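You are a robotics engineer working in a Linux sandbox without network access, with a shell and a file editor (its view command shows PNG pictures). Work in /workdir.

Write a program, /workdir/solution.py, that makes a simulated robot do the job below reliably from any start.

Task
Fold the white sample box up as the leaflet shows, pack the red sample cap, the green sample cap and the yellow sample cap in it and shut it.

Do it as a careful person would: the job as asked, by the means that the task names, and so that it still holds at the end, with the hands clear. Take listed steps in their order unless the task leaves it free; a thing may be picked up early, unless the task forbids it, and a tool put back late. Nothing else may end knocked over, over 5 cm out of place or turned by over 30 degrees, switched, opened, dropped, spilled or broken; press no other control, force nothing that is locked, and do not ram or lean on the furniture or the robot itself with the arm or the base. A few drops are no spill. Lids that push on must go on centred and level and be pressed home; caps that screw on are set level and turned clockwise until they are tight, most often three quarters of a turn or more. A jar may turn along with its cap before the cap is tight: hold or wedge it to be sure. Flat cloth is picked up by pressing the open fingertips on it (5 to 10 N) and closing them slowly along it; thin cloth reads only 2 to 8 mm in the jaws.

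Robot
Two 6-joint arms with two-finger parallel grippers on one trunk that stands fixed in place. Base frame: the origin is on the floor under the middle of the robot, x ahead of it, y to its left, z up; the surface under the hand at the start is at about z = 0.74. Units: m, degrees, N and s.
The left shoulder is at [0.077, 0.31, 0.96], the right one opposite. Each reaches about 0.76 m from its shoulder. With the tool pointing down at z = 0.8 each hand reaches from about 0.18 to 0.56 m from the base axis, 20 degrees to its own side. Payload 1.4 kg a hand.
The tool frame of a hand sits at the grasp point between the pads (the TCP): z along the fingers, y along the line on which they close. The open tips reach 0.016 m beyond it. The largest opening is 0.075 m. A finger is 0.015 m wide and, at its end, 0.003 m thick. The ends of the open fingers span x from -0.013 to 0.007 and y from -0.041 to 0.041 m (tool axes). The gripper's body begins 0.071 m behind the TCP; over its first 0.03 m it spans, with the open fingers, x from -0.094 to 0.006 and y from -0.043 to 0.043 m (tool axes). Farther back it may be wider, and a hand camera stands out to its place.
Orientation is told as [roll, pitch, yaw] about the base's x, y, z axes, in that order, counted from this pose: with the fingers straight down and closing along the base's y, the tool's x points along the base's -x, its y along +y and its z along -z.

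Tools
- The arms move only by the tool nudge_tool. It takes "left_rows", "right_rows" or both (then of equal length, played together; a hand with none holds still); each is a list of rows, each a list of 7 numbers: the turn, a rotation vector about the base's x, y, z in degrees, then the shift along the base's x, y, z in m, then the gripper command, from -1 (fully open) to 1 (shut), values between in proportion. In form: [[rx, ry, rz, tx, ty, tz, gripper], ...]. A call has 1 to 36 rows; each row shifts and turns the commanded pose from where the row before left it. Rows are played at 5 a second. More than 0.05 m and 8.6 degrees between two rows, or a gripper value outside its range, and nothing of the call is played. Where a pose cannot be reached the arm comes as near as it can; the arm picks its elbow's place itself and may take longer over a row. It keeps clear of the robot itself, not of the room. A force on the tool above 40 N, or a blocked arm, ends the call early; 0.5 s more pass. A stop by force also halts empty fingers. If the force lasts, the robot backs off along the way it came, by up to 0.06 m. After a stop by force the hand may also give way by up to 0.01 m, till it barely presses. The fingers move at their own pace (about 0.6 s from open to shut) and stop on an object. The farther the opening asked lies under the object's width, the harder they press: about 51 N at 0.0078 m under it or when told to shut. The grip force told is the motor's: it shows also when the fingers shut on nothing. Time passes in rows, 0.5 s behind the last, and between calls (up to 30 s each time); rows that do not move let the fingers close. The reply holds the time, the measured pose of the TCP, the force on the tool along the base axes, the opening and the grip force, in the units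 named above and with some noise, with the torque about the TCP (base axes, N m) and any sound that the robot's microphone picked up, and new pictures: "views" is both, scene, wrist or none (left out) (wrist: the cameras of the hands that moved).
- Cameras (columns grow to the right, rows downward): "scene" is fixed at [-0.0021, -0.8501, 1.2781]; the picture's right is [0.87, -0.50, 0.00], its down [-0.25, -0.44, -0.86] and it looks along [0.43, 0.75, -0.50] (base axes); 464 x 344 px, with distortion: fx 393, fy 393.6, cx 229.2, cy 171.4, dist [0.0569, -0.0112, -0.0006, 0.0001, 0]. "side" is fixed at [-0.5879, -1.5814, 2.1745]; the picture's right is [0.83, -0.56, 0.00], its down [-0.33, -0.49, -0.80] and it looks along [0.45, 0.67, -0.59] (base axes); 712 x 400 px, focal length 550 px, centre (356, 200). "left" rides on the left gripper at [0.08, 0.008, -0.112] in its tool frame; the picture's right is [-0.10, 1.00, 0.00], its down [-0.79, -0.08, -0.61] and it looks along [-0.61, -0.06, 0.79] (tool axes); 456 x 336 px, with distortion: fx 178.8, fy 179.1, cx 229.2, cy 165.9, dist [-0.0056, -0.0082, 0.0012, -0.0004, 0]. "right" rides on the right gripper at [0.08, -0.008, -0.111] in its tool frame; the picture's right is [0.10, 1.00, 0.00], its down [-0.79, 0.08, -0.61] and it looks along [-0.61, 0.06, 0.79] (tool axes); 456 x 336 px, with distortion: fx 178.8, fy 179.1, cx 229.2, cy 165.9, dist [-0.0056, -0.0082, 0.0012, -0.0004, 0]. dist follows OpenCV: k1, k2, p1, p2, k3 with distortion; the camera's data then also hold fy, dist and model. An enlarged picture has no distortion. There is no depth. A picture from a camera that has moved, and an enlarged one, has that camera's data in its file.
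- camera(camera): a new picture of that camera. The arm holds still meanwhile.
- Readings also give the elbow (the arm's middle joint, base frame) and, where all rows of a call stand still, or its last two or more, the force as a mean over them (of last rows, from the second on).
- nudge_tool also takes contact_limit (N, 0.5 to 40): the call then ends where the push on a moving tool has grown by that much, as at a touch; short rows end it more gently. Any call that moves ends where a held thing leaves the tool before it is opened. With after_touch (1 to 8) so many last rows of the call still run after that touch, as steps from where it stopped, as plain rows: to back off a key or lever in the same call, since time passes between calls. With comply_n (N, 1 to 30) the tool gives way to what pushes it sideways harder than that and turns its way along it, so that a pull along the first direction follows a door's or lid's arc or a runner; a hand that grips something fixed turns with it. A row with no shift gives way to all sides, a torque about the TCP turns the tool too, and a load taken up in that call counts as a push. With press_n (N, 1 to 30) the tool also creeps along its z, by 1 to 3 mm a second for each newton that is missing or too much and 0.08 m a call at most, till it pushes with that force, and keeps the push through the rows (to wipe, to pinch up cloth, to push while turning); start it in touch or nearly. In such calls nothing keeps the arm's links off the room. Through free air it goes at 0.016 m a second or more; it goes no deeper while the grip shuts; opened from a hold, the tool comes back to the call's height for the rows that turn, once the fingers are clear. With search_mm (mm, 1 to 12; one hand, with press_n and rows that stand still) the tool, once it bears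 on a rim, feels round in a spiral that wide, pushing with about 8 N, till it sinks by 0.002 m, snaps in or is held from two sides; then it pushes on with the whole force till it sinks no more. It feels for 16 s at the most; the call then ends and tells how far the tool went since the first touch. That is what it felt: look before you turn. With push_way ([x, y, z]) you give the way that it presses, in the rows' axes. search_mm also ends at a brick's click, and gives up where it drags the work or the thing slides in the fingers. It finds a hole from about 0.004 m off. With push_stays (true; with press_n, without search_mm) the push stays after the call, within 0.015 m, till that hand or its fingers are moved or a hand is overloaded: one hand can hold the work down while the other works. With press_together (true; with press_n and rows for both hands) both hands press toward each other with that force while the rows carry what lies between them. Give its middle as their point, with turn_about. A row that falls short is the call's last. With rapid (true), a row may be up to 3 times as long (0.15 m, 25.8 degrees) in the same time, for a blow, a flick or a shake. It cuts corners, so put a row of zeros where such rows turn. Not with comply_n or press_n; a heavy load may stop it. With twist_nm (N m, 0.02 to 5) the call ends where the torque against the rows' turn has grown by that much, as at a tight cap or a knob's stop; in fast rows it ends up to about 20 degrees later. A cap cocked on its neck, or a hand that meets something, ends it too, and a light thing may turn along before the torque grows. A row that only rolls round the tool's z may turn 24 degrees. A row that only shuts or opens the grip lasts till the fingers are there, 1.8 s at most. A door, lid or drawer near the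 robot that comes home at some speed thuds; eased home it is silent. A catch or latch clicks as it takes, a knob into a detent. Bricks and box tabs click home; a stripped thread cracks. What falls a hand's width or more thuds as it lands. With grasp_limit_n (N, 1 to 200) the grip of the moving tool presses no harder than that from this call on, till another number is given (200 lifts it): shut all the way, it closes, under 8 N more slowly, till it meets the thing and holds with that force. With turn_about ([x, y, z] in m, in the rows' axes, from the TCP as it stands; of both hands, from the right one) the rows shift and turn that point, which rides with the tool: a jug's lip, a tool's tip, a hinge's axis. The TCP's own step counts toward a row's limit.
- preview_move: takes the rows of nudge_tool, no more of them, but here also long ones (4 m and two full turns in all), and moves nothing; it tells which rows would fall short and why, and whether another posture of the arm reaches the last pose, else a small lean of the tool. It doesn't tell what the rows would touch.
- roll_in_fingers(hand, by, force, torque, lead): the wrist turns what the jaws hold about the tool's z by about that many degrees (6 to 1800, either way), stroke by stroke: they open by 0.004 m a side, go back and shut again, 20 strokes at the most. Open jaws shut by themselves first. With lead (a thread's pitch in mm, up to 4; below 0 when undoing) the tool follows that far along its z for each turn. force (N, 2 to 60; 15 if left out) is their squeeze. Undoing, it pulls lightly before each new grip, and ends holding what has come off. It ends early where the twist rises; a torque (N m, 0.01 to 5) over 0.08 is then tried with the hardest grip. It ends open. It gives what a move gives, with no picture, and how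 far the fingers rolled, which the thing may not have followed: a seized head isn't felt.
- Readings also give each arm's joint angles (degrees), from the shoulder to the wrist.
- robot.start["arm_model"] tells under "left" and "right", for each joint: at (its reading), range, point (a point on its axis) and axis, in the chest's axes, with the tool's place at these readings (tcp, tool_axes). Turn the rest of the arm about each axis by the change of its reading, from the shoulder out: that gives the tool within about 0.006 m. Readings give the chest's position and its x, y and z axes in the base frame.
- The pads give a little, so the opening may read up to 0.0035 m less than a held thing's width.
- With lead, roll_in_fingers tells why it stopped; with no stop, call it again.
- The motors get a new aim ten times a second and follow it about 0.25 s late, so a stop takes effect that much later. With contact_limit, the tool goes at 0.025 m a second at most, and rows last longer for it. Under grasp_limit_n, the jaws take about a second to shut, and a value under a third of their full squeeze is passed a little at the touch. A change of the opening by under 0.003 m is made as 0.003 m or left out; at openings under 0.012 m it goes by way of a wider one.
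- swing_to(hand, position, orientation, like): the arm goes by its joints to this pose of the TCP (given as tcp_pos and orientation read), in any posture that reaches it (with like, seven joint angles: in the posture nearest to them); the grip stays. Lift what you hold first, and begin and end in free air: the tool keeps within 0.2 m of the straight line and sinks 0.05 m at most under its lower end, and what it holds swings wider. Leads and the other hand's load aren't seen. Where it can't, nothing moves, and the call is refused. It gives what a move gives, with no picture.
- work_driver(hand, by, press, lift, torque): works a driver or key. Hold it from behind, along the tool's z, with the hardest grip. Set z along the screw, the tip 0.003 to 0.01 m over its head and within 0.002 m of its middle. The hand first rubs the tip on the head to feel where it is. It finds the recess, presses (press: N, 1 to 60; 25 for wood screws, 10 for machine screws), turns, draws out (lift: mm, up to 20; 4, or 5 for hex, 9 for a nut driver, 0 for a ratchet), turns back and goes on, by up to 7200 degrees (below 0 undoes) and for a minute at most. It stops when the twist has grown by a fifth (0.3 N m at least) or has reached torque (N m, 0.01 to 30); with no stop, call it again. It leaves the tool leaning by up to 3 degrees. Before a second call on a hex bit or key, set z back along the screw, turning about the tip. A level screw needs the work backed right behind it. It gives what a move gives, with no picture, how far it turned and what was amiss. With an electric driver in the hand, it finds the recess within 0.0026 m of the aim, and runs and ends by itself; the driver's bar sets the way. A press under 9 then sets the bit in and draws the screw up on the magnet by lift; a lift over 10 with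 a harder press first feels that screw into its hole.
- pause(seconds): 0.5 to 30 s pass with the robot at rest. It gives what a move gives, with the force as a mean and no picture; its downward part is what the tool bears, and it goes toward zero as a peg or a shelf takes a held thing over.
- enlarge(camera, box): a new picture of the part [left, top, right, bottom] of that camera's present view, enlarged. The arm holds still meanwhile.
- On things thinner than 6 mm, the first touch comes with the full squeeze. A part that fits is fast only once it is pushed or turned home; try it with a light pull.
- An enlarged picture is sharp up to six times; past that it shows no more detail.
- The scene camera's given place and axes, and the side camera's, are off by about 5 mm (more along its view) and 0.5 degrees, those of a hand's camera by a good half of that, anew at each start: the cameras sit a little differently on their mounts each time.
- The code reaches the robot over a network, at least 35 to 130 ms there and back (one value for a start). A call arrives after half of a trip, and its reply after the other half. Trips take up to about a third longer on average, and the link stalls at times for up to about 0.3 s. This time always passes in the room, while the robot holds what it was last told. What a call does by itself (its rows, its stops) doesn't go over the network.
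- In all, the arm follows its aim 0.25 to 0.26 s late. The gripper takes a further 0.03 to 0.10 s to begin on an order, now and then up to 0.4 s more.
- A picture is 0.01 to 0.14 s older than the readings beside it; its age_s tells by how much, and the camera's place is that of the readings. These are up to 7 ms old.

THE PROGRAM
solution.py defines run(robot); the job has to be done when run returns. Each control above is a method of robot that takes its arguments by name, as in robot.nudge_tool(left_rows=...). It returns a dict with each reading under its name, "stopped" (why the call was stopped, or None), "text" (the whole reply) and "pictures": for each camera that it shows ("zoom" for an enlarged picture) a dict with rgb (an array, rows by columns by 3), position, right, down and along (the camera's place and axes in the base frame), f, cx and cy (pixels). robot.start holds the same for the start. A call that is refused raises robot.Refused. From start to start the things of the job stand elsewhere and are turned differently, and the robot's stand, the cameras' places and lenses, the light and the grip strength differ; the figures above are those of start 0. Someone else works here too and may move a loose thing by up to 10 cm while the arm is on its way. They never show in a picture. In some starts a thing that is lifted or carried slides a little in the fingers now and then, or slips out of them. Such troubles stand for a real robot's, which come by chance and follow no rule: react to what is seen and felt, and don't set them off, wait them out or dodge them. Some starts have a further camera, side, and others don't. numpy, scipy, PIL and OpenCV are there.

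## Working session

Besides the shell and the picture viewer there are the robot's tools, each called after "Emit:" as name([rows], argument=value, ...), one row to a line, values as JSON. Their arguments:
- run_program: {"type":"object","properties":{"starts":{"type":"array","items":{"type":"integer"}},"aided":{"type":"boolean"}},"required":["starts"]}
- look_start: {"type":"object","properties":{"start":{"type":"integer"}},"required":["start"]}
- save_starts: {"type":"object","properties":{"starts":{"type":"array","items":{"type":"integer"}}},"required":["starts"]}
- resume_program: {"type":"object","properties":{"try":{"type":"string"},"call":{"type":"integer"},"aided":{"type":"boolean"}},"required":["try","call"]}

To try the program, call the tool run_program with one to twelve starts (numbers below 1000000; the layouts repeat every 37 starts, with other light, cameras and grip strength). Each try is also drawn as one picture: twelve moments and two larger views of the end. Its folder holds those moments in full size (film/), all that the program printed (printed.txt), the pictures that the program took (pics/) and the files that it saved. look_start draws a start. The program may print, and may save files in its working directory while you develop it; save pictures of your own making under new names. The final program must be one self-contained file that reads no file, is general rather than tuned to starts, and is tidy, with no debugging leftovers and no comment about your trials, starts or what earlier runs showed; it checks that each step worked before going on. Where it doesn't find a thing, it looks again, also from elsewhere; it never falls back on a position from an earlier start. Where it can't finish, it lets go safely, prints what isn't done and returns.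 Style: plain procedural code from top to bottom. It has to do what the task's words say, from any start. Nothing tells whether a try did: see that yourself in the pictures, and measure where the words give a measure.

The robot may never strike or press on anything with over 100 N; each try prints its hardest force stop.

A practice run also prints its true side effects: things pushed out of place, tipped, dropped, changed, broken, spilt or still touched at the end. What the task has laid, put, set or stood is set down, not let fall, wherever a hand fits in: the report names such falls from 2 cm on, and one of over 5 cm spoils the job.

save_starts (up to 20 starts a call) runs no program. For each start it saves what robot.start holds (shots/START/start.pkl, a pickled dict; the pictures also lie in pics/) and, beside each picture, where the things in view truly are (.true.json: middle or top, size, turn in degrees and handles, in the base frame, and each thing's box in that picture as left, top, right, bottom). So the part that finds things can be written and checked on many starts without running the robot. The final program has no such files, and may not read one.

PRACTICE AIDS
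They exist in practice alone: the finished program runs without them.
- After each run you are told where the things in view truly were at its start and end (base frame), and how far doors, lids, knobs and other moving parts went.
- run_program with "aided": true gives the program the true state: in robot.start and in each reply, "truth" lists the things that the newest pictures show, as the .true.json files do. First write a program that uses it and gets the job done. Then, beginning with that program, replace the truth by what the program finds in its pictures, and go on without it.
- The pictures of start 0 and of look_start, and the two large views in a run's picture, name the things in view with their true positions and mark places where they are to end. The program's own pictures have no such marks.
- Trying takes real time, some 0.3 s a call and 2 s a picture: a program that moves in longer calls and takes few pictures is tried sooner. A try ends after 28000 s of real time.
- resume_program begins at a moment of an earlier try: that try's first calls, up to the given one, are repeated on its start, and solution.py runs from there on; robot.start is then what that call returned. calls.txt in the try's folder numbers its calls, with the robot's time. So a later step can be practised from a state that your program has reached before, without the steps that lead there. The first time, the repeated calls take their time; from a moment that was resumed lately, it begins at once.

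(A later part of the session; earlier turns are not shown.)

```bash
cd /workdir; cat src/d_table.py
```

```text
# ---------------------------------------------------------------- the table, and moving things about on it

def overlook(h, y, far=False):
    a = from_table(vec(410, y, 190), pointing(180, (-22, 0))) if far else from_table(vec(270, y, 205), POINTING_DOWN)
    travel(h, a._replace(w=75))
    return take_view(h)


def find_box(views):
    """Fit the box in the views where it was last known, or else wherever it is."""
    may_have_moved(12, 4)
    for yaws in (None, np.arange(0, 360, 5)):
        for view in views:
            if absorb(view) if yaws is None else search(view, yaws):
                return sum(absorb(v) for v in views if v is not view) + 1
    return 0


def placed(polygons, B):
    return draw([apply(B, P) for P in polygons], GRID[0, 0], GRID.shape[:2]) > 0


def near(point, mm):
    return norm(GRID - point[:2], axis=-1) < mm


def value_at(image, P):
    return sample(image, (P[..., :2] - GRID[0, 0])[..., ::-1] / CELL)


def distance_to(mask):
    return cv2.distanceTransform((mask == 0).astype(np.uint8), cv2.DIST_L2, 5) * CELL


def see_caps(views):
    """Take each cap's place from the view that shows it best; the colours that were seen."""
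    seen = []
    for colour in COLOURS:
        middle, share = max((find_cap(view, colour) for view in views), key=lambda found: found[1])
        if share > 0.45:
            S.caps[colour] = middle
            seen.append(colour)
    return seen


def survey():
    """Find the box, the caps, the table's edges and where it is bare."""
    views = [make_view(h, S.robot.start['pictures'][h]) for h in HANDS[::-1]]
    for far in (False, True):
        views += [overlook(h, y, far) for h, y in (('left', 330), ('right', -80), ('right', -330), ('left', 80))]
        if not find_box(views):
            continue
        card = placed(card_corners(S.angle), box_frame())
        bare = grown(card, 10) | (sum(from_above(view, view.brown) for view in views) > 0.5)
        bare = cv2.morphologyEx(bare.astype(np.uint8), cv2.MORPH_OPEN, np.ones((3, 3), np.uint8))
        labels = cv2.connectedComponents(bare)[1]
        S.bare = labels == np.median(labels[card])
        front_face = np.median(GRID_X[S.bare.argmax(0)][S.bare.sum(0) > 30])
        S.edge = front_face + 10 + 0.12 * max(front_face - 190, 0)
        S.right_end = np.median(GRID_Y[S.bare.argmax(1)][S.bare.sum(1) > 100])
        if len(see_caps(views)) == len(COLOURS):
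            break
    else:
        raise Failed('the box and the three caps were not all found')
    for middle in S.caps.values():
        S.bare |= near(middle, 52) & (GRID[..., 0] > S.edge)
    things = ~S.bare & (np.abs(GRID[..., 0] - S.edge - 160) < 145) & (GRID[..., 1] > 100)
    things = cv2.morphologyEx(things.astype(np.uint8), cv2.MORPH_OPEN, np.ones((5, 5), np.uint8))
    choose_spots(GRID_Y[things.any(0).argmax()])


def choose_spots(left_end):
    """Where the box is worked on. The near side lies either well on the table or well over its edge."""
    x = max(402, S.edge + 168) if S.edge < 258 else max(385, S.edge + 78)
    y = np.clip(S.right_end + 375, -175, -125)
    S.tray_spot, S.packing_spot = vec(x, y, 180), vec(x, y + 135, 180)
    S.lid_spot = vec(x, np.clip(left_end - 190, -15, 30), 180)


def is_at(spot, mm, degrees):
    return norm(S.estimate[:2] - spot[:2]) < mm and abs(wrap(S.estimate[2] - spot[2])) < degrees


def between(a, b, t):
    """A pose of the card on its way from a to b, turning about its middle."""
    middle = 80 * Y
    yaw = a[2] + t * wrap(b[2] - a[2])
    p = (1 - t) * apply(flat_frame(*a), middle) + t * apply(flat_frame(*b), middle) - rot(yaw * Z) @ middle
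    return vec(*p[:2], yaw)


def stations(goal):
    """The poses by which the card gets to a goal; a wide turn is made over the table's front edge."""
    start = S.estimate[:3].copy()
    turn = wrap(goal[2] - start[2])
    if abs(turn) < 60:
        return [start, goal]
    pivot = vec(max(310, S.edge + 65), -170)
    yaws = start[2] + np.linspace(0, turn, int(abs(turn) / 40) + 2)[:-1]
    return [start] + [vec(*(pivot - rot(yaw * Z) @ (80 * Y))[:2], yaw) for yaw in yaws] + [goal]


def needed_room():
    """Where no cap's middle may be: on the card's way to the spot for folding, and where the hands work there."""
    poses = stations(S.tray_spot)
    room = np.zeros(GRID.shape[:2], bool)
    for a, b in zip(poses, poses[1:]):
        for t in np.linspace(0, 1, 8):
            room |= placed(card_corners(S.angle), flat_frame(*between(a, b, t)))
    lanes = [np.array([(-x, y, 0), (x, y, 0), (x, 400, 0), (-x, 400, 0)]) for x, y in ((205, -200), (135, -275))]
    return grown(room, CAP_RADIUS + 15) | placed(lanes, flat_frame(*S.tray_spot))


def from_shoulder(h, P):
    return norm(P[..., :2] - S.arm[h].points[0][:2], axis=-1)


def toward_shoulder(h, P, turn=0, lean=0):
    """An orientation in the base frame with the camera toward the shoulder, turned from there, leaning its way."""
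    d = S.arm[h].points[0][:2] - P[:2]
    return rot((np.degrees(np.arctan2(d[1], d[0])) + turn) * Z) @ pointing(0, (lean, 0))


def drag_points(a, b):
    """A point of the card for each hand that lies flat on the table and within reach at both poses."""
    F = panel_frames(S.angle)
    P = np.array([(x, y, 3) for x in np.arange(-120, 121, 20) for y in np.arange(-180, 341, 20)], float)
    flat = [(P[:, :2] @ p.normals.T < p.offsets - 8).all(1) for n, p in CARD.items() if F[n][2, 2] > 0.998]
    P = P[np.any(flat, 0)]
    if len(flat) < len(CARD):
        P = P[(np.abs(P[:, 0]) < 25) & (np.abs(np.abs(P[:, 1]) - 91) > 45)]
    ends = np.array([apply(flat_frame(*pose), P) for pose in (a, b)])
    off = ((ends[..., 0] < S.edge + 25) | (ends[..., 1] < S.right_end + 25)).any(0)
    cost = {}
    for h in HANDS:
        far = from_shoulder(h, ends)
        cost[h] = (np.maximum(far - 470, 0) + 2 * np.maximum(260 - far, 0)).max(0) + 1000 * (off | (far > 640).any(0))
    apart = norm(P[:, None] - P, axis=-1)
    beside = (ends[:, :, None, 1] - ends[:, None, :, 1]).min(0)
    total = (cost['left'][:, None] + cost['right'] + 0.3 * np.maximum(330 - apart, 0)
             + 3 * np.maximum(180 - apart, 0) + 3 * np.maximum(130 - beside, 0))
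    i, j = np.unravel_index(total.argmin(), total.shape)
    if total[i, j] > 500:
        raise Failed('the hands cannot reach the card to move it')
    return {'left': P[i], 'right': P[j]}


def drag(goal, force=7):
    """Slide the card over the table under a fingertip of each hand."""
    points, poses = drag_points(S.estimate[:3], goal), {}
    for h in HANDS:
        release(h)
    for h, P in points.items():
        ends = np.array([apply(flat_frame(*pose), P) for pose in (S.estimate[:3], goal)])
        lean = np.interp(from_shoulder(h, ends).max(), [440, 640], [0, 32])
        poses[h] = toward_shoulder(h, ends.mean(0), 0, lean)
    for h in HANDS[::-1]:
        hold(h, points[h], box_frame()[:3, :3].T @ poses[h], force)
    start, goals = S.estimate[:3].copy(), {h: [] for h in HANDS}
    ways = {h: apply(flat_frame(*goal), P) - apply(flat_frame(*start), P) for h, P in points.items()}
    for t in np.linspace(0, 1, int(max(map(norm, ways.values())) / 10) + 2):
        S.estimate[:3] = between(start, goal, t)
        B = box_frame()[:3, :3].T
        for h in HANDS:
            S.holding[h] = Aim(points[h], B @ poses[h], F=force * (0.35 * B @ unit(ways[h]) - Z))
            goals[h].append(command(h, S.holding[h]))
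    may_have_moved(8, 2)
    play(goals, wait=1)
    for h in HANDS:
        learn(h, S.holding[h], 0.8)
    play({h: [command(h, S.holding[h])] for h in HANDS}, step=6, wait=1)
    for h in HANDS:
        forget(h)
    aims, S.holding = S.holding, dict.fromkeys(HANDS)
    for part in (lambda a: a._replace(F=-force * Z), lambda a: shifted(a, 0), lambda a: shifted(a, 90 * Z)):
        play({h: [command(h, part(a))] for h, a in aims.items()})
    look('right')


def carry(goal):
    """Slide the folded tray by its front wall."""
    park('right')
    release('left')
    a = Aim(vec(0, -88.3, 30), pointing(0, (10, -3)), 36)
    travel('left', shifted(a, 60 * Z))
    look('left')
    settle('left', shifted(a, 40 * Z))
    move('left', a, wait=1)
    a = a._replace(w=0)
    move('left', a, wait=5, grasp_limit_n=20)
    if not 4 < opening('left') < 16:
        raise Mishap('the front wall is not in the jaws')
    start, goals = S.estimate[:3].copy(), []
    for t in np.linspace(0, 1, 8)[1:]:
        S.estimate[:3] = start + t * vec(*(goal - start)[:2], wrap(goal[2] - start[2]))
        goals.append(command('left', a._replace(F=-Z)))
    may_have_moved(5, 3)
    play({'left': goals}, step=15, wait=1)
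    settle('left', a)
    a = a._replace(w=36)
    move('left', a, wait=3, grasp_limit_n=200)
    move('left', shifted(a, 70 * Z))
    look('left')


def obstacles(but):
    """Distances to all that stands on the table but one cap, and to what is taller than a cap."""
    tall = cv2.morphologyEx((~S.bare & (GRID[..., 0] > S.edge + 10)).astype(np.uint8), cv2.MORPH_OPEN, np.ones((3, 3), np.uint8))
    tall = (tall > 0) | placed([P for P in card_corners(S.angle) if P[:, 2].max() > 25], box_frame())
    caps = [near(middle, CAP_RADIUS) for colour, middle in S.caps.items() if colour != but]
    return distance_to(np.any(caps + [tall], 0)), distance_to(tall)


def cap_grip(colour, middle, z, lean):
    """The aim round a cap at that place with the most room for the fingers; None where it is out of reach."""
    low, tall = obstacles(colour)
    best, most = None, -np.inf
    for turn in range(-90, 91, 10):
        a = from_table(vec(*middle, z), toward_shoulder('left', middle, turn, lean))
        P = apply(wanted_pose(a), np.vstack([finger_points(72), CAMERA_BODY])) - S.estimate[3] * Z
        room = min(value_at(low, P[P[:, 2] < 32]).min(), value_at(tall, P[P[:, 2] < 64]).min(), 22) - abs(turn) / 15
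        if room > most and in_reach('left', a) and in_reach('left', shifted(a, 75 * Z)):
            best, most = a, room
    return best


def see_cap(colour, *aims):
    """Where a cap is now, seen with the left hand from these aims in turn or else from above the table."""
    for a in aims:
        travel('left', a)
        if colour in see_caps([take_view('left')]):
            return S.caps[colour]
    for y, far in ((S.caps[colour][1], False), (300, False), (60, True), (260, True), (-60, False)):
        if colour in see_caps([overlook('left', np.clip(y, -60, 380), far)]):
            return S.caps[colour]
    raise Failed('the %s cap is nowhere to be seen' % colour)


def hover(colour, grip):
    """Bring the hand over a cap until the cap is seen where the hand is; `grip` gives the aim for a place."""
    for _ in range(4):
        before = S.caps[colour]
        a = grip(before)
        if a is None:
            raise Mishap('the %s cap is out of reach' % colour)
        if norm(see_cap(colour, shifted(a, 70 * Z)) - before) < 12:
            return a._replace(P=a.P + box_frame()[:3, :3].T @ vec(*(S.caps[colour] - before)))
    raise Mishap('the %s cap is not where it was seen' % colour)


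def pull_cap(colour):
    """Draw a far cap nearer with a fingertip inside it."""
    def inside(middle):
        d = unit(vec(*(S.arm['left'].points[0][:2] - middle)))
        for lean in range(20, 56, 5):
            R = rot(lean * np.cross(Z, d)) @ toward_shoulder('left', middle, 90)
            a = from_table(vec(*middle, 3) - 8 * d, R)
            if in_reach('left', a) and in_reach('left', shifted(a, 70 * Z)):
                return a

    a = hover(colour, inside)
    middle, room = S.caps[colour], obstacles(colour)[0]
    ways = np.array([length * vec(*cos_sin(turn)) for turn in range(90, 271, 10) for length in range(30, 181, 15)])
    gaps = value_at(room, vec(*middle) + ways[:, None] * np.linspace(0.3, 1, 8)[:, None]).min(1) - CAP_RADIUS
    way = ways[(np.maximum(from_shoulder('left', vec(*middle) + ways), 520) - 12 * np.minimum(gaps, 15)
                + 0.1 * norm(ways, axis=1)).argmin()]
    d = box_frame()[:3, :3].T @ way
    settle('left', shifted(a, 35 * Z))
    move('left', a._replace(F=-2 * Z), step=8, wait=1)
    move('left', a._replace(P=a.P + d, F=unit(d) - 2 * Z), step=10, wait=1)
    move('left', shifted(a, d), shifted(a, d + 70 * Z), step=12)
    S.caps[colour] = middle + way[:2]


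def move_cap(colour, place, height):
    """Take a cap, carry it at that height to the place that `place()` gives, and set it down."""
    park('right')
    release('left')
    if from_shoulder('left', S.caps[colour]) > 590:
        return pull_cap(colour)
    goal, floor = place()
    lean = np.interp(max(from_shoulder('left', p) for p in (S.caps[colour], goal)), [430, 590], [6, 25])
    a = hover(colour, lambda middle: cap_grip(colour, middle, 7, lean))._replace(w=75)
    goal, floor = place()
    b = cap_grip(colour, goal, 7 + floor, lean)
    if b is None:
        raise Mishap('the place for the %s cap is out of reach' % colour)
    settle('left', shifted(a, 32 * Z))
    move('left', a, step=10, wait=1)
    move('left', a._replace(w=0), wait=6, grasp_limit_n=12)
    if not 50 < opening('left') < 63:
        raise Mishap('the %s cap is not in the jaws' % colour)
    move('left', shifted(a, height * Z)._replace(w=0), step=15)
    travel('left', shifted(b, height * Z), clear=height)
    S.caps[colour] = goal
    settle('left', shifted(b, max(32, height - 25) * Z))
    settle('left', shifted(b, 8 * Z), times=1, step=10)
    move('left', b._replace(F=-Z), step=4, wait=1)
    b = b._replace(w=70)
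    move('left', b, wait=3, grasp_limit_n=200)
    move('left', shifted(b, 75 * Z), step=15)
    see_caps([take_view('left')])


def caps_in_the_way():
    room = needed_room()
    return [colour for colour, middle in S.caps.items() if value_at(room, middle) > 0.5]


def put_aside(colour):
    def place():
        gap = np.minimum(obstacles(colour)[0], GRID[..., 0] - S.edge + 15) - CAP_RADIUS
        far = from_shoulder('left', GRID)
        cost = (0.1 * norm(GRID - S.caps[colour], axis=-1) - np.minimum(gap, 35) + 10 * np.maximum(12 - gap, 0)
                + 0.5 * np.maximum(far - 480, 0) + np.maximum(270 - far, 0) + 1000 * (grown(needed_room(), 12) | ~S.bare))
        if cost.min() > 200:
            raise Failed('there is no room to put the %s cap aside' % colour)
        return GRID[np.unravel_index(cost.argmin(), cost.shape)], 0

    move_cap(colour, place, 36)
```

```bash
cd /workdir; cat src/e_fold.py
```

```text
# ---------------------------------------------------------------- folding the tray

def outward(name):
    return vec(*-CARD[name].normals[0])


def known(*names):
    return not any(n in S.unknown for n in names)


def pinch(name, C, L, R0, level, top):
    """Pin the card behind a flat panel's hinge with one fingertip, pinch the panel's edge and tilt it up."""
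    h, d, w = 'right', outward(name), 75

    def aim(x, z, tilt, w, force=0, jaws=None, share=0.):
        R = rot(tilt * np.cross(d, Z)) @ R0
        tip = fingertip(R, -d, w)
        at = tip * [1, 1 - 2 * share, 1]
        return Aim(C + x * d + z * Z + R @ (at - tip), R, w if jaws is None else jaws, -force * Z, at)

    x = L + 6 - w
    travel(h, aim(x, 70, level, w))
    look(h)
    settle(h, aim(x, 13, level, w), step=25)
    move(h, aim(x, 3, level, w, 2, share=0.5), step=3, wait=1)
    move(h, aim(x, 3, level, w, 21, share=0.3), wait=1)
    expect(name, 10, anywhere=(0, 40))
    move(h, aim(x, 3, level, w, 21, 0, 0.3), wait=7, grasp_limit_n=14)
    w = opening(h)
    x = (where(h, fingertip(R0, -d, w)) - C) @ d
    forget(h)
    move(h, *[aim(x, 3, tilt, w, 21, 0) for tilt in np.linspace(-1, top, 9)], step=30, turn=5, wait=1)
    move(h, aim(x, 3, top, 75, 6), step=40, wait=1)
    move(h, aim(x - 4, 12, top, 75), aim(x - 4, 30, 10, 75), aim(x + 50, 85, 0, 75), grasp_limit_n=200)
    may_have_moved(8, 3)
    inspect(h)
    return w


def crease(name, C, L, R, top):
    """Pinch a panel until its edge stays off the table. Where the pinning fingertip slid, it gets more of the load."""
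    level = -2.3
    for _ in range(4):
        if S.angle[name] >= 9 or overhangs(name, C, L):
            return
        park('left')
        release('right')
        level += 1.3 if pinch(name, C, L, R, level, top) < L + 9 else -0.8
    if S.angle[name] < 9:
        raise Mishap('a panel does not come up')


def overhangs(name, C, L):
    return apply(box_frame(), C + L * outward(name))[0] < S.edge


def can_be_lifted(name, C, L):
    """A panel's edge has to stand well out over the table's, or lie well on the table and clear of the robot."""
    x = apply(box_frame(), C + L * outward(name))[0]
    return x < S.edge - 12 or x > max(S.edge + 16, 252) or S.angle[name] > 25


def push_over(h, name, C, L, R, w, end, push, presses=(), dwell=0):
    """Lift a panel by its edge with one finger's pad, fold it over to `end` and press the fold down.

    Once the panel is well up, the push slants toward the fingertip that holds the card, lest the card turn about it.
    """
    d, r = outward(name), L - 10
    at, along = fingertip(R, d, w), np.cross(Z, d)
    slant = np.clip((S.holding[other(h)].P - C) @ along / 200, -0.3, 0.3) * along

    def aim(x, z, F=vec()):
        return Aim(C + x * d + z * Z, R, w, F, at)

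    def by_edge(angle, under, off=0., F=vec()):
        c, s = cos_sin(angle)
        return aim(L * c + 3 * s - 0.75 + off + under * R[:, 2] @ d, L * s - under, F)

    def arc(angle):
        c, s = cos_sin(angle)
        if angle > 90:
            F = np.interp(angle, [60, 160], [32, 39]) * push / r * (c * Z + s * (slant - d))
            return aim(r * c + 3 * s, 3 + r * s - 3 * c, F)
        F = np.interp(angle, [start, start + 12, 40, 60, 85], [-1, 1, 1.5, 1.5, 0]) * Z
        F += np.interp(angle, [60, 75], [1, 0.8]) * push * (np.clip((angle - 55) / 20, 0, 1) * slant - d)
        return by_edge(angle, np.interp(angle, [55, 75, 90], [12, 14, 9]), 0, F)

    c, s = cos_sin(S.angle[name])
    travel(h, aim(L * c + 12, max(80, L * s + 25)))
    look(h)
    start, (c, s) = min(S.angle[name], 27), cos_sin(S.angle[name])
    move(h, aim(L * c + 10, L * s + 12))
    settle(h, aim(L * c + 7, max(6, L * s - 10)), step=12)
    expect(name, 0.57 * end, anywhere=(0, 130))
    if L * s < 42:
        angle = np.degrees(np.arctan2(s, c))
        under = 12 if overhangs(name, C, L) else min(12, L * s + 2)
        move(h, by_edge(angle, under, 6, -Z), step=4, wait=1)
        move(h, by_edge(angle, under, 0, -push * d - Z), step=12, wait=1)
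        move(h, *map(arc, np.linspace(angle, 62, 11)[1:]), wait=1)
    trace(h, [arc(a) for a in np.linspace(end, 76, int((end - 76) / 14) + 1)[::-1] if cos_sin(a)[0] < c], gain=0.5, most=30)
    forget(h)
    for force in presses:
        z = max((where(h, at) - C)[2] - 5, 6)
        move(h, aim(2 - r, z, -force * (Z + 0.15 * d)), step=15, wait=1)
    if dwell:
        call('pause', seconds=dwell)
    back = [aim(r * c + 3, r * s + 6) for c, s in zip(*cos_sin(np.linspace(160 if presses else end, 90, 5)))]
    move(h, *back, aim(15, r + 5), aim(20, 90))


def side_hand(s, y_left, y_right):
    """The hand that folds a panel on that side of the card, and its orientation; the other one holds the card down."""
    if s > 0:
        if not S.holding['right']:
            park('left')
        hold('right', vec(0, y_right, 3), pointing(0, (0, 25)), 25)
        return 'left', pointing(270, (0, -20), (13, 0))
    release('right')
    hold('left', vec(32, y_left, 3), pointing(0, (12, -29)), 20)
    return 'right', pointing(90, (0, 20), (-8, 0))


def fold_side(s, effort):
    name, C, L = ('side', s), vec(86.4 * s, 50), 51.6
    go_to(S.tray_spot, 25, 8, lambda: can_be_lifted(name, C, L))
    crease(name, C, L, pointing(90, (0, 10)), 27)
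    h, R = side_hand(s, -52, 52)
    for t in (1, -1):
        expect(('ear', s, t), S.angle['ear', s, t], 1)
    push_over(h, name, C * [1, -s, 1], L, R, 75, 135, 5.5, (11, 19, 27 + effort), 1 + 4 * effort)
    expect(name, 90, anywhere=(0, 130))
    for t in (1, -1):
        expect(('ear', s, t), -39, anywhere=(-70, 30))
    inspect(h)


def finger_points(w):
    return np.vstack([A[:4] * t + A[4:] * (1 - t) for A in hand_parts(w)[:4] for t in np.linspace(0, 1, 8)])


def ear_hand(s, t):
    """The hand that works at a corner of the tray and its orientation there; the other one holds the floor down."""
    go_to(S.tray_spot, 30, 10)
    if t > 0:
        release('right')
        hold('left', vec(35, -52, 3), pointing(0, (12, -28)))
        return 'right', pointing(295, (0, 20))
    if not S.holding['right']:
        park('left')
    hold('right', vec(0, 30, 3), pointing(0, (0, 20)))
    return 'left', pointing(45, (0, -20)) if s > 0 else pointing(55, (18, -25))


def fold_ear(s, t, effort):
    """Sweep an ear round with the shut fingers, till it lies nearly against its side."""
    name, (h, upright) = ('ear', s, t), ear_hand(s, t)

    def aim(angle, more=0., force=0.):
        fingers = (finger_points(0) - TIP) @ R.T
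        side = 90 - 13 * np.clip(angle / 90 - 1, 0, 1) ** 1.5
        F = panel_frames({**S.angle, ('side', s): side, name: angle})[name]
        off = (fingers[fingers[:, 2] < 22] @ F[:3, 2]).max() + more
        return Aim(apply(F, (117 * s, np.interp(angle, [-40, 30], [124, 134]) * t, -off)), R, 0, force * F[:3, 2])

    R = upright
    for _ in range(2):
        a = aim(S.angle[name], 12)
        R = eased(h, a._replace(R=upright), [a.P + 45 * Z], 21)
    travel(h, shifted(aim(S.angle[name], 12), 45 * Z))
    expect(name, S.angle[name], 6)
    look(h)
    start = S.angle[name]
    settle(h, shifted(aim(start, 12), 33 * Z), times=1)
    move(h, aim(start, 12))
    expect(name, 90, anywhere=(-60, 130))
    expect(('side', s), 80, 8)
    angles = [*np.linspace(178, start + 10, int((178 - start) / 25) + 1)[::-1], 178]
    trace(h, [aim(a, 0, np.interp(a, [-40, 178], [0.3, 1.8 + 0.4 * effort])) for a in angles], most=30)
    if effort:
        call('pause', seconds=3 * effort)
    forget(h)
    move(h, *map(aim, np.linspace(158, 80, 4)), shifted(aim(75), 55 * Z))
    inspect(h)


def stand_side(s, effort):
    """Push a side that leans outward upright."""
    h, R = ear_hand(s, -1)
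    out = Aim(vec(118 * s, -60 if s > 0 else -75, 38), R)
    travel(h, shifted(out, 50 * Z))
    expect(('side', s), 91, 5)
    move(h, out, Aim(out.P - (26 + 5 * effort) * s * X, R, F=-2.5 * s * X), wait=1)
    move(h, out, shifted(out, 55 * Z))
    look(h)


def crease_inner(effort):
    go_to(S.tray_spot, 30, 10)
    crease('inner', vec(45, -149.6), 50.4, pointing(0), 33)
    move('right', Aim(vec(0, -100, 120), pointing(0, (0, 20))), step=30)


def raise_front(effort):
    """Lift the front wall by the edge of the inner wall, so that it stays half up."""
    h, R, L = ear_hand(1, -1)[0], pointing(0, (10, 0), (0, -12)), 104
    at = fingertip(R, -Y, 60)

    def aim(y, z, F=vec()):
        return Aim(vec(0, -91.6 - y, z), R, 60, F, at)

    def arc(angle):
        c, s = cos_sin(angle)
        F = 2.4 * min(1, (angle - 7) / 15) * vec(0, s, c) + np.interp(angle, [20, 60], [4, 0]) * vec(0, c, -s)
        return aim(L * c, L * s - np.interp(angle, [7, 45, 100], [10, 12, 25]), F)

    travel(h, aim(L + 10, 70))
    look(h)
    settle(h, aim(L + 9, 4), step=15)
    move(h, aim(L, 3, 4 * Y), step=12, wait=1)
    expect('front', 42, anywhere=(0, 80))
    expect('top', 2, 5)
    expect('inner', 15, 6)
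    for first, last in ((7, 35), (35, 65), (65, 95)):
        move(h, *map(arc, np.linspace(first, last, 5)[1:]), wait=1)
        learn(h, arc(last), most=30)
    forget(h)
    move(h, aim(70, 75), aim(90, 75), aim(100, 115))
    inspect(h)


def roll_front(effort):
    """Push the front wall upright with one finger, roll the inner wall over it with the other, and work the tabs home."""
    h = ear_hand(1, -1)[0]

    def aim(y, z, lean, w, forward=0., up=0.):
        R = pointing(0, (15, 0), (0, -lean))
        return Aim(vec(0, y, z), R, w, vec(0, forward, up), fingertip(R, Y, w))

    def arc(angle):
        (c, s), force = cos_sin(angle), np.interp(angle, [40, 60, 92], [0, 2.5, 4])
        return aim(-91.6 - 38 * c - 3 * s, 2 + 38 * s - 3 * c, np.interp(angle, [30, 90], [45, 60]), 0, force * s, force * c)

    travel(h, aim(-200, 95, 45, 0))
    look(h)
    move(h, aim(-180, 40, 45, 0))
    settle(h, aim(-140, 18, 45, 0), times=1)
    expect('front', 90, anywhere=(0, 100))
    expect('top', 81, anywhere=(-10, 110))
    expect('inner', 98, anywhere=(0, 120))
    over = [(-95, 52, 62, 19, 3.2, 1.5), (-86, 68, 62, 34, 2.6, 1.5), (-76, 82, 62, 50, 2.2, 1), (-68, 87, 60, 56, 2.2, -1),
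            (-60, 81, 53, 58, 2.5, -2.5), (-55, 72, 45, 57, 2.7, -3.2), (-52, 62, 36, 54, 2.8, -3.7),
            (-51, 53, 27, 50, 3, -3.8), (-52, 44, 18, 46, 3.5, -3.5)]
    trace(h, [*map(arc, (45, 60, 75, 88)), *(aim(*p) for p in over)], most=50)
    move(h, aim(-55, 34, 10, 43, 2, -3.5), aim(-57, 21, 3, 40, 0, -3), step=10, wait=1)
    forget(h)
    clicks = S.clicks
    move(h, aim(-80, 18, 0, 12, 0, -2)._replace(w=0), steady=False, step=4, wait=5, grasp_limit_n=25)
    for lean in (-8, 10, -8, 10, 0) * 3:
        move(h, aim(-86, 15, lean, 0, 0, -2), steady=False, turn=4, wait=1, grasp_limit_n=30)
        if S.clicks > clicks:
            break
    move(h, aim(-72, 18, 0, 32), steady=False, wait=2, grasp_limit_n=200)
    move(h, aim(-72, 100, 0, 32))
    if S.clicks > clicks:
        for name, angle in (('front', 90), ('top', 81), ('inner', 98)):
            expect(name, angle, 2)
            del S.unknown[name]
    inspect(h)


def front_locked():
    return known('front', 'top', 'inner') and S.angle['front'] > 82 and S.angle['top'] + S.angle['inner'] > 160


def go_to(spot, mm, degrees, suits=lambda: True):
    for moves_left in (3, 2, 1, 0):
        if is_at(spot, mm, degrees) and suits():
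            return
        if moves_left and front_locked():
            carry(spot)
        elif moves_left:
            for goal in stations(spot)[1:]:
                drag(goal)
    raise Mishap('the box did not get to its place')
```

```bash
cd /workdir; cat src/f_lid.py src/z_run.py; cat dev/hook.py dev/build.py dev/lg.sh dev/sm.sh
```

```text
# ---------------------------------------------------------------- packing, and the lid

PLACES = (vec(0, 42), vec(-36, -20), vec(36, -20))


def in_box(colour):
    return apply(inv(box_frame()), vec(*S.caps[colour]))[:2]


def is_packed(colour):
    x, y = in_box(colour)
    return abs(x) < 46 and -42 < y < 60


def pack(colour, effort):
    def place():
        others = [in_box(c) for c in COLOURS if c != colour]
        P = next(P for P in PLACES + (vec(),) if all(norm(P[:2] - other_cap) > 60 for other_cap in others) or not P.any())
        return apply(box_frame(), P)[:2], 3

    move_cap(colour, place, 68)


def fold_wing(s, effort):
    name, C, L = ('wing', s), vec(82 * s, 276), 43.5
    go_to(S.lid_spot, 25, 8, lambda: can_be_lifted(name, C, L))
    crease(name, C, L, pointing(90, (0, 10)), 25)
    h, R = side_hand(s, 174, 306)
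    push_over(h, name, vec(82, 208) if s > 0 else C, L, R, 75, 160, 4.5, (7 + 2 * effort,), 1 + 3 * effort)
    inspect(h)


def fold_flap(effort):
    C, L = vec(0, 316), 43
    go_to(S.lid_spot, 30, 10)
    crease('flap', C, L, pointing(0), 25)
    release('right')
    travel('right', Aim(vec(0, 340, 110), pointing(0, (0, 8)), 35))
    hold('left', vec(5, 188, 3), pointing(0, (12, -34)), 16)
    push_over('right', 'flap', C, L, pointing(0, (0, 8)), 35, 125 + 10 * effort, 4.8)
    inspect('right')


def across(angle):
    return vec(0, *cos_sin(angle))


def on_lid(angle, along, off=0.):
    """A point along the lid, and off its inner face, when back wall and lid together have turned by that angle."""
    return vec(0, 91.6, 1.5) + 51 * across(min(90, 0.84 * angle)) + along * across(angle) + off * across(angle + 90)


def lid_angle():
    return S.angle['back'] + S.angle['lid']


def steady_tray():
    """Rest the left hand's fingers on the front wall, out of the lid's way."""
    a = Aim(vec(0, -85, 55), pointing(90, (0, -43)), at=vec(-18, 0, 3))
    release('left')
    travel('left', shifted(a, 50 * Z))
    look('left')
    settle('left', shifted(a, 10 * Z))
    move('left', a._replace(F=-2 * Z), step=4, wait=1)
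    move('left', a._replace(F=vec(0, 1.5, -11)), step=15, wait=1)


def lift_lid(effort):
    """Raise the lid by its flap, so that it stays off the table."""
    def aim(angle, w=0, force=0.):
        R = pointing(0, (min(25, 0.6 * angle), 0), (0, 90 - 0.8 * angle - S.angle['flap']))
        return Aim(on_lid(angle, 173.4) + 24 * across(angle + S.angle['flap']), R, w, force * across(angle + 90))

    start = lid_angle()
    travel('right', shifted(aim(start, 36), 55 * Z))
    look('right')
    settle('right', shifted(aim(start, 36), 35 * across(start + S.angle['flap'])), times=1)
    move('right', aim(start, 36), wait=1)
    move('right', aim(start), wait=5, grasp_limit_n=12)
    if not 0.3 < opening('right') < 9:
        raise Mishap('the flap is not in the jaws')
    expect('back', 10, anywhere=(0, 60))
    expect('lid', 3, anywhere=(-20, 40))
    move('right', *[aim(a, 0, 0.7) for a in np.linspace(start, 55, 9)[1:]], wait=15)
    move('right', *map(aim, (44, 33, 22)), wait=1)
    move('right', aim(22, 40), wait=2, grasp_limit_n=200)
    move('right', shifted(aim(22, 40), 45 * across(22 + S.angle['flap'])))
    inspect('right')


def swing_lid():
    """Push the lid over from behind; the hand opens as it goes, so that one finger stays behind the back wall."""
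    def aim(angle):
        R, w = pointing(0, (0, np.interp(angle, [50, 110], [45, 25]))), np.interp(angle, [55, 110], [0, 54])
        along = np.interp(angle, [50, 120], [150, 48])
        P = on_lid(angle, along, -4) if angle > 45 else on_lid(angle, 173.4) - 45 * across(45) - 5 * across(135)
        way = across(angle + 90 if angle < 120 else np.interp(angle, [120, 140], [235, 265]))
        return Aim(P, R, w, np.interp(angle, [0, 90, 180], [40, 120, 190]) / along * way, fingertip(R, -Y, w))

    edge = Aim(vec(0, 316), pointing(0, (0, 45)))
    travel('right', shifted(edge, vec(0, 45, 72)))
    settle('right', shifted(edge, vec(0, 20, 6.5)))
    move('right', shifted(edge, vec(0, -20, 5.5)), step=10, wait=1)
    expect('back', 50, anywhere=(0, 100))
    expect('lid', 50, anywhere=(-10, 100))
    trace('right', map(aim, (25, 45, 65, 85, 103, 120, 133, 145, 154)), gain=0.6, most=30)


def tuck():
    """Bend the flap in between the left hand's fingers and lower the lid, while the right hand backs the box."""
    def aim(angle, w, lean, forward=0., down=0.):
        R = pointing(0, (8, 0), (0, -lean))
        return Aim(on_lid(angle, 148.4, -2), R, w, vec(0, forward, -down), fingertip(R, Y, w))

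    def behind(force):
        return Aim(vec(0, 95, 42), pointing(0, (0, 25)), F=-force * Y)

    forget('left')
    move('left', *[Aim(vec(0, y, z), pointing(90, (0, -43)), at=vec(6, 0, 16)) for y, z in ((-66, 63), (-66, 70), (-140, 80))])
    travel('left', shifted(aim(146, 52, 15), vec(0, -60, 15)))
    settle('left', aim(146, 52, 15))
    move('left', aim(157, 52, 15, 0, 1.2), step=10, wait=1)
    forget('right')
    move('right', shifted(behind(0), vec(0, 15, 48)), shifted(behind(0), 13 * Y))
    settle('right', shifted(behind(0), 7 * Y), times=1)
    for *step, back in ((157, 44, 18, 2, 1.5, 2), (157, 39, 25, 4, 2.5, 4), (166, 39, 25, 4, 2.5, 4), (175, 39, 25, 4, 2.5, 4),
                        (176, 55, 10, 0, 1.5, 0), (181, 60, 5, 0, 3, 0.5), (181, 60, 5, 0, 9, 2)):
        play({'left': [command('left', aim(*step))], 'right': [command('right', behind(back))]}, step=10, wait=1)
    call('pause', seconds=5)
    move('right', shifted(behind(0), vec(0, 35, 8)), shifted(behind(0), vec(0, 55, 90)))
    move('left', aim(178, 60, 5), aim(174, 60, 5), step=4, wait=1)
    move('left', aim(150, 60, 5))
    expect('back', 88, anywhere=(30, 100))
    expect('lid', 90, anywhere=(20, 100))
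    inspect('left')


def shut_lid(effort):
    go_to(S.lid_spot, 30, 10)
    steady_tray()
    if lid_angle() < 8:
        lift_lid(effort)
    swing_lid()
    tuck()


# ---------------------------------------------------------------- the job

def begin(robot):
    S.__dict__.clear()
    S.robot, S.reading, S.clicks = robot, robot.start, 0
    S.arm = {h: arm_model(robot.start, h) for h in HANDS}
    S.sent = {h: (read_pose(h), 75) for h in HANDS}
    S.bias = {h: np.zeros(6) for h in HANDS}
    S.holding, S.held_at = dict.fromkeys(HANDS), None
    S.mount, S.mounts_seen = {}, {h: [] for h in HANDS}
    S.estimate = np.r_[400, 0, 180, TABLE_Z, np.zeros(48)].astype(float)
    S.cov = np.diag(np.r_[100, 100, 30, 6, ARM_SPREAD, ARM_SPREAD] ** 2)
    S.angle, S.doubt, S.unknown = dict.fromkeys(HINGES, 0.), dict.fromkeys(HINGES, 0.), {}
    S.edge, S.caps = 0, {}


def recover():
    """Free both hands and see afresh where the box and the caps are."""
    back_off()
    y = S.estimate[1]
    views = [overlook('left', 330), overlook('right', np.clip(y - 60, -330, -80)), overlook('right', -380),
             overlook('left', np.clip(y + 150, 0, 200))]
    if not find_box(views):
        raise Mishap('the box is not seen')
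    see_caps(views)


def achieve(what, done, action, *arguments, tries=4):
    """Do a step, with more effort each time, until its result is seen."""
    upset = False
    for effort in range(tries + 1):
        try:
            if upset:
                recover()
            upset = False
            if done():
                return
            if effort < tries:
                action(*arguments, min(effort, 2))
        except Mishap as trouble:
            print('Trouble before %s: %s' % (what, trouble))
            upset = True
    raise Failed('could not see to it that ' + what)


def folded(name, least):
    return lambda: known(name) and S.angle[name] >= least


def clear_caps():
    achieve('the caps are out of the way', lambda: not caps_in_the_way(), lambda _: put_aside(caps_in_the_way()[0]), tries=8)


def do_job():
    survey()
    clear_caps()
    achieve('the card lies where it is folded', lambda: is_at(S.tray_spot, 12, 4), lambda _: go_to(S.tray_spot, 12, 4))
    for s in (1, -1):
        achieve('a side is up', folded(('side', s), 84), fold_side, s)
    for s in (-1, 1):
        achieve('a back ear is in', folded(('ear', s, 1), 78), fold_ear, s, 1)
    achieve('the inner wall is off the table', folded('inner', 9), crease_inner)
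    for s in (-1, 1):
        achieve('a front ear is in', folded(('ear', s, -1), 84), fold_ear, s, -1)
    for s in (1, -1):
        achieve('a side is upright', folded(('side', s), 88), stand_side, s)
    achieve('the front wall is up', folded('front', 30), raise_front)
    achieve('the tabs are locked', front_locked, roll_front)
    achieve('the tray stands by the caps', lambda: is_at(S.packing_spot, 25, 10), lambda _: go_to(S.packing_spot, 25, 10))
    for colour in COLOURS:
        achieve('the %s cap is packed' % colour, lambda: is_packed(colour), pack, colour, tries=6)
    for s in (1, -1):
        achieve('a wing is up', folded(('wing', s), 90), fold_wing, s)
    achieve('the flap is up', folded('flap', 60), fold_flap)
    achieve('the lid is shut', lambda: known('back', 'lid') and lid_angle() > 170, shut_lid, tries=1)


def run(robot):
    begin(robot)
    try:
        do_job()
        print('The box is folded, packed and shut.')
    except (Failed, Mishap) as trouble:
        print('The job is not finished:', trouble)
    back_off()


# ================================================================ DEV HOOK (not part of the final program)
import pickle as _pk, sys as _sys, time as _time, os as _os, traceback as _tb
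np.set_printoptions(suppress=True, linewidth=220)
D = SimpleNamespace(n=0, truth=None, log=open('log.txt', 'w'), ck={}, views=[], step=0, rows=[])
def P_(*a): print(*a); L_(*a)
def L_(*a): print(*a, file=D.log); D.log.flush()
_SHORT = {('side', 1): 'rs', ('side', -1): 'ls', ('ear', 1, -1): 'rfe', ('ear', 1, 1): 'rbe', ('ear', -1, -1): 'lfe', ('ear', -1, 1): 'lbe',
          'front': 'fw', 'top': 'wt', 'inner': 'iw', 'back': 'bw', 'lid': 'l', 'flap': 'lf', ('wing', 1): 'rlw', ('wing', -1): 'llw'}
def _truth(r):
    if 'truth' not in r: return None
    L = r['truth'] if isinstance(r['truth'], list) else r['truth']['things']
    return {''.join(w[0] for w in t['name'].replace('white sample box', '').split()) if 'white sample box' in t['name'] else t['name']: t for t in L}
def _stack():
    return '/'.join(f.name for f in _tb.extract_stack()[:-2] if f.name in globals() and f.name[0] != '_' and f.name not in ('run', 'do_job', 'achieve', 'call', 'play', 'move'))
_call = call
def call(name, **kw):
    r = _call(name, **kw); D.n += 1
    D.rows.append((D.n, name, _stack(), {k: v for k, v in kw.items()}, {k: v for k, v in r.items() if k not in ('pictures', 'text', 'truth')}, S.estimate.copy(), dict(S.angle), dict(S.sent)))
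    if 'truth' in r: D.truth = _truth(r)
    if r.get('stopped'): L_('#%d STOP' % D.n, _stack(), r['stopped'][:90])
    for k in r:
        if 'heard' in k: (L_ if 'click' in r[k] else P_)('#%d HEARD' % D.n, _stack(), r[k])
        if 'reach' in k: L_('#%d REACH' % D.n, _stack(), k[:50], str(r[k])[:110])
    if name == 'nudge_tool':
        L_('  #%d' % D.n, _stack(), *['%s %s w%.0f F%s' % (h[0], where(h).round(0), opening(h), (np.array(r[h + '_contact_force']) @ box_frame()[:3, :3]).round(0)) for h in HANDS if h + '_rows' in kw])
    return r
_learn = learn
def learn(h, a, *k, **kw):
    L_('     lag', h[0], (a.P - where(h, a.at)).round(1), 'aim', a.P.round(0)); return _learn(h, a, *k, **kw)
def state(T=None):
    out = 'box %.0f,%.0f,%.0f' % (*S.estimate[:2], S.estimate[2] % 360)
    if T and '' in T: out += ' (%.0f,%.0f,%.0f)' % (*np.array(T['']['centre'][:2]) * 1000, T['']['yaw'] % 360)
    for n, k in _SHORT.items():
        t = T.get(k, {}).get('now') if T else None
        if abs(S.angle[n]) > 1 or n in S.unknown or (t is not None and abs(t) > 1):
            out += ' %s=%.0f%s%s' % (k, S.angle[n], '?' * (n in S.unknown), '' if t is None or abs(t - S.angle[n]) < 2.5 else '(%.0f)' % t)
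    return out
_make_view = make_view
def make_view(h, picture):
    v = _make_view(h, picture); v.truth = D.truth; v.n = D.n; v.picture = picture; v.reading = {k: x for k, x in S.reading.items() if k not in ('pictures', 'text', 'truth')}
    D.views.append(dict(n=D.n, h=h, picture={k: x for k, x in picture.items() if k != 'rgb'} | dict(png=cv2.imencode('.png', picture['rgb'])[1]), reading=v.reading, truth=D.truth, stack=_stack(), S=_snap())); return v
_fit_card = fit_card
def fit_card(*a, **k):
    D.fit = _fit_card(*a, **k); return D.fit
_absorb = absorb
def absorb(view):
    ok = _absorb(view); L_('#%d SEE' % view.n, view.h[0], _stack(), 'ok' if ok else 'NO', '%d/%.2f' % (D.fit.hits, D.fit.share), state(view.truth)); return ok
_see_caps = see_caps
def see_caps(views):
    seen = _see_caps(views); T = views[-1].truth or {}
    L_('#%d CAPS' % D.n, *['%s %s%s' % (c, S.caps[c].round(0), (np.array(T[c + ' sample cap']['centre'][:2]) * 1000).round(0) if c + ' sample cap' in T else '') for c in seen]); return seen
def _snap(): return _pk.dumps({k: v for k, v in S.__dict__.items() if k not in ('robot', 'reading', 'holding', 'bare')} | dict(holding={h: a and tuple(a) for h, a in S.holding.items()}))
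_achieve = achieve
def achieve(what, done, action, *a, **k):
    D.step += 1
    if D.step < FROM_STEP: return
    if D.step > LAST_STEP: raise SystemExit
    D.ck[D.step] = dict(n=D.n, S=_snap(), bare=S.bare, reading={k: x for k, x in S.reading.items() if k not in ('pictures', 'text', 'truth')})
    n = D.n; L_('==== step', D.step, 'call', D.n, what); count = [0]
    def act(*x): count[0] += 1; return action(*x)
    try: _achieve(what, done, act, *a, **k)
    finally:
        L_('%d@%d %s x%d:' % (D.step, n, what, count[0]), state(D.truth))
        if VERBOSE: print('%d@%d %s x%d:' % (D.step, n, what, count[0]), state(D.truth))
        elif count[0] > 1: print('%d@%d x%d' % (D.step, n, count[0]))
_survey = survey
def survey():
    if FROM_STEP: return
    _survey(); (P_ if VERBOSE else L_)('edge %.0f right %.0f' % (S.edge, S.right_end), S.tray_spot, S.lid_spot, state(D.truth), {c: m.round(0).tolist() for c, m in S.caps.items()})
_begin = begin
def begin(robot):
    if not FROM_STEP:
        D.truth = _truth(robot.start); return _begin(robot)
    k = _pk.load(open('/workdir/runs/%s/ck.pkl' % FROM_RUN, 'rb')); D.ck = {i: v for i, v in k.items() if i < FROM_STEP or FROM_STEP < 0}
    k = k[FROM_STEP] if FROM_STEP > 0 else dict([v for v in _pk.load(open('/workdir/runs/%s/views.pkl' % FROM_RUN, 'rb')) if v['n'] == -FROM_STEP][0], bare=k[max(k)]['bare'])
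    S.__dict__.update(_pk.loads(k['S'])); S.holding = {h: a and Aim(*a) for h, a in S.holding.items()}
    S.robot, S.reading, S.bare, D.n = robot, k['reading'], k['bare'], k['n']
_run = run
def run(robot):
    try: _run(robot)
    except SystemExit: pass
    finally:
        _pk.dump(D.ck, open('ck.pkl', 'wb')); _pk.dump(D.rows, open('rows.pkl', 'wb')); _pk.dump(D.views, open('views.pkl', 'wb'))
        P_('calls', D.n, 'clock', S.reading['clock'])
import builtins; _print = builtins.print
def print(*a, **k):
    if not k and str(a[0])[:7] in ('Trouble', 'While b', 'The job'): a = ('#%d' % D.n, ' '.join(map(str, a))[:130]); _print(*a, file=D.log)
    _print(*a, **k)
def T_(tag=''):
    call('camera', camera='scene'); P_(tag, ' '.join('%s%s F%s' % (h[0], where(h).round(0), (np.array(S.reading[h + '_contact_force']) @ box_frame()[:3, :3]).round(0)) for h in HANDS).replace('. ', ' ').replace('.]', ']').replace('  ', ' ').replace('  ', ' '),
       '(%.0f,%.0f,%.1f)' % (*np.array(D.truth['']['centre'][:2]) * 1000, D.truth['']['yaw'] % 360), *['%s=%.0f' % (k, D.truth[k]['now']) for k in _SHORT.values() if k in D.truth and abs(D.truth[k].get('now', 0)) > 1])
"""build.py [final] | [last=N] [from=RUN:STEP|RUN:vCALL] [quiet] [extra=file]"""
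import sys,glob,pickle
src=''.join(open(f).read() for f in sorted(glob.glob('/workdir/src/*.py')))
A=dict((a.split('=')+[1])[:2] for a in sys.argv[1:])
if 'final' not in A:
    run,step=A.get('from',':0').split(':')
    if run:
        run=glob.glob('/workdir/runs/'+(run.replace('.','_start') if '.' in run else run+'*'))[0].split('/')[-1]
        if step[0]=='v': print('resume',run,'call',step[1:]); step='-'+step[1:]
        else: print('resume',run,'call',pickle.load(open('/workdir/runs/%s/ck.pkl'%run,'rb'))[int(step)]['n'])
    src+='\nFROM_RUN,FROM_STEP,LAST_STEP,VERBOSE=%r,%s,%s,%s\n'%(run,step,A.get('last',99),'quiet' not in A)+open('/workdir/dev/hook.py').read()
    if 'extra' in A: src+=open(A['extra']).read()
compile(src,'solution.py','exec'); open('/workdir/solution.py','w').write(src)
#!/bin/bash
# lg.sh RUN[.START] from to [grep]: log lines between two call numbers
r=${1/./_start}; [[ $1 == *.* ]] || r="$r*"
awk -v a=$2 -v b=$3 '{ if (match($0,/#[0-9]+/)) n=substr($0,RSTART+1,RLENGTH-1)+0; if (n>=a && n<=b) print }' /workdir/runs/$r/log.txt | grep -E "${4:-.}" | sed -E 's/  */ /g; s/\. / /g; s/\.\]/]/g; s/\[ /[/g; s/-0([] ])/0\1/g; s/[a-z_]+\/([a-z_]+\/[a-z_]+\/[a-z_]+)/\1/; s/hand out of reach, approached as far as the a?//' | cut -c1-${W:-150}
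#!/bin/bash
# sm.sh RUN: one line per start: steps with more than one action, troubles, last state
for d in /workdir/runs/$1*; do echo "== $(basename $d): $(grep -E '^[0-9]+@' $d/log.txt | sed -E 's/^([0-9]+)@([0-9]+) .* x([0-9]+):.*/\1@\2x\3/' | grep -v 'x[01]$' | tr '\n' ' ')"; grep -E '^[0-9]+@' $d/log.txt | tail -1 | cut -c1-260; done
```

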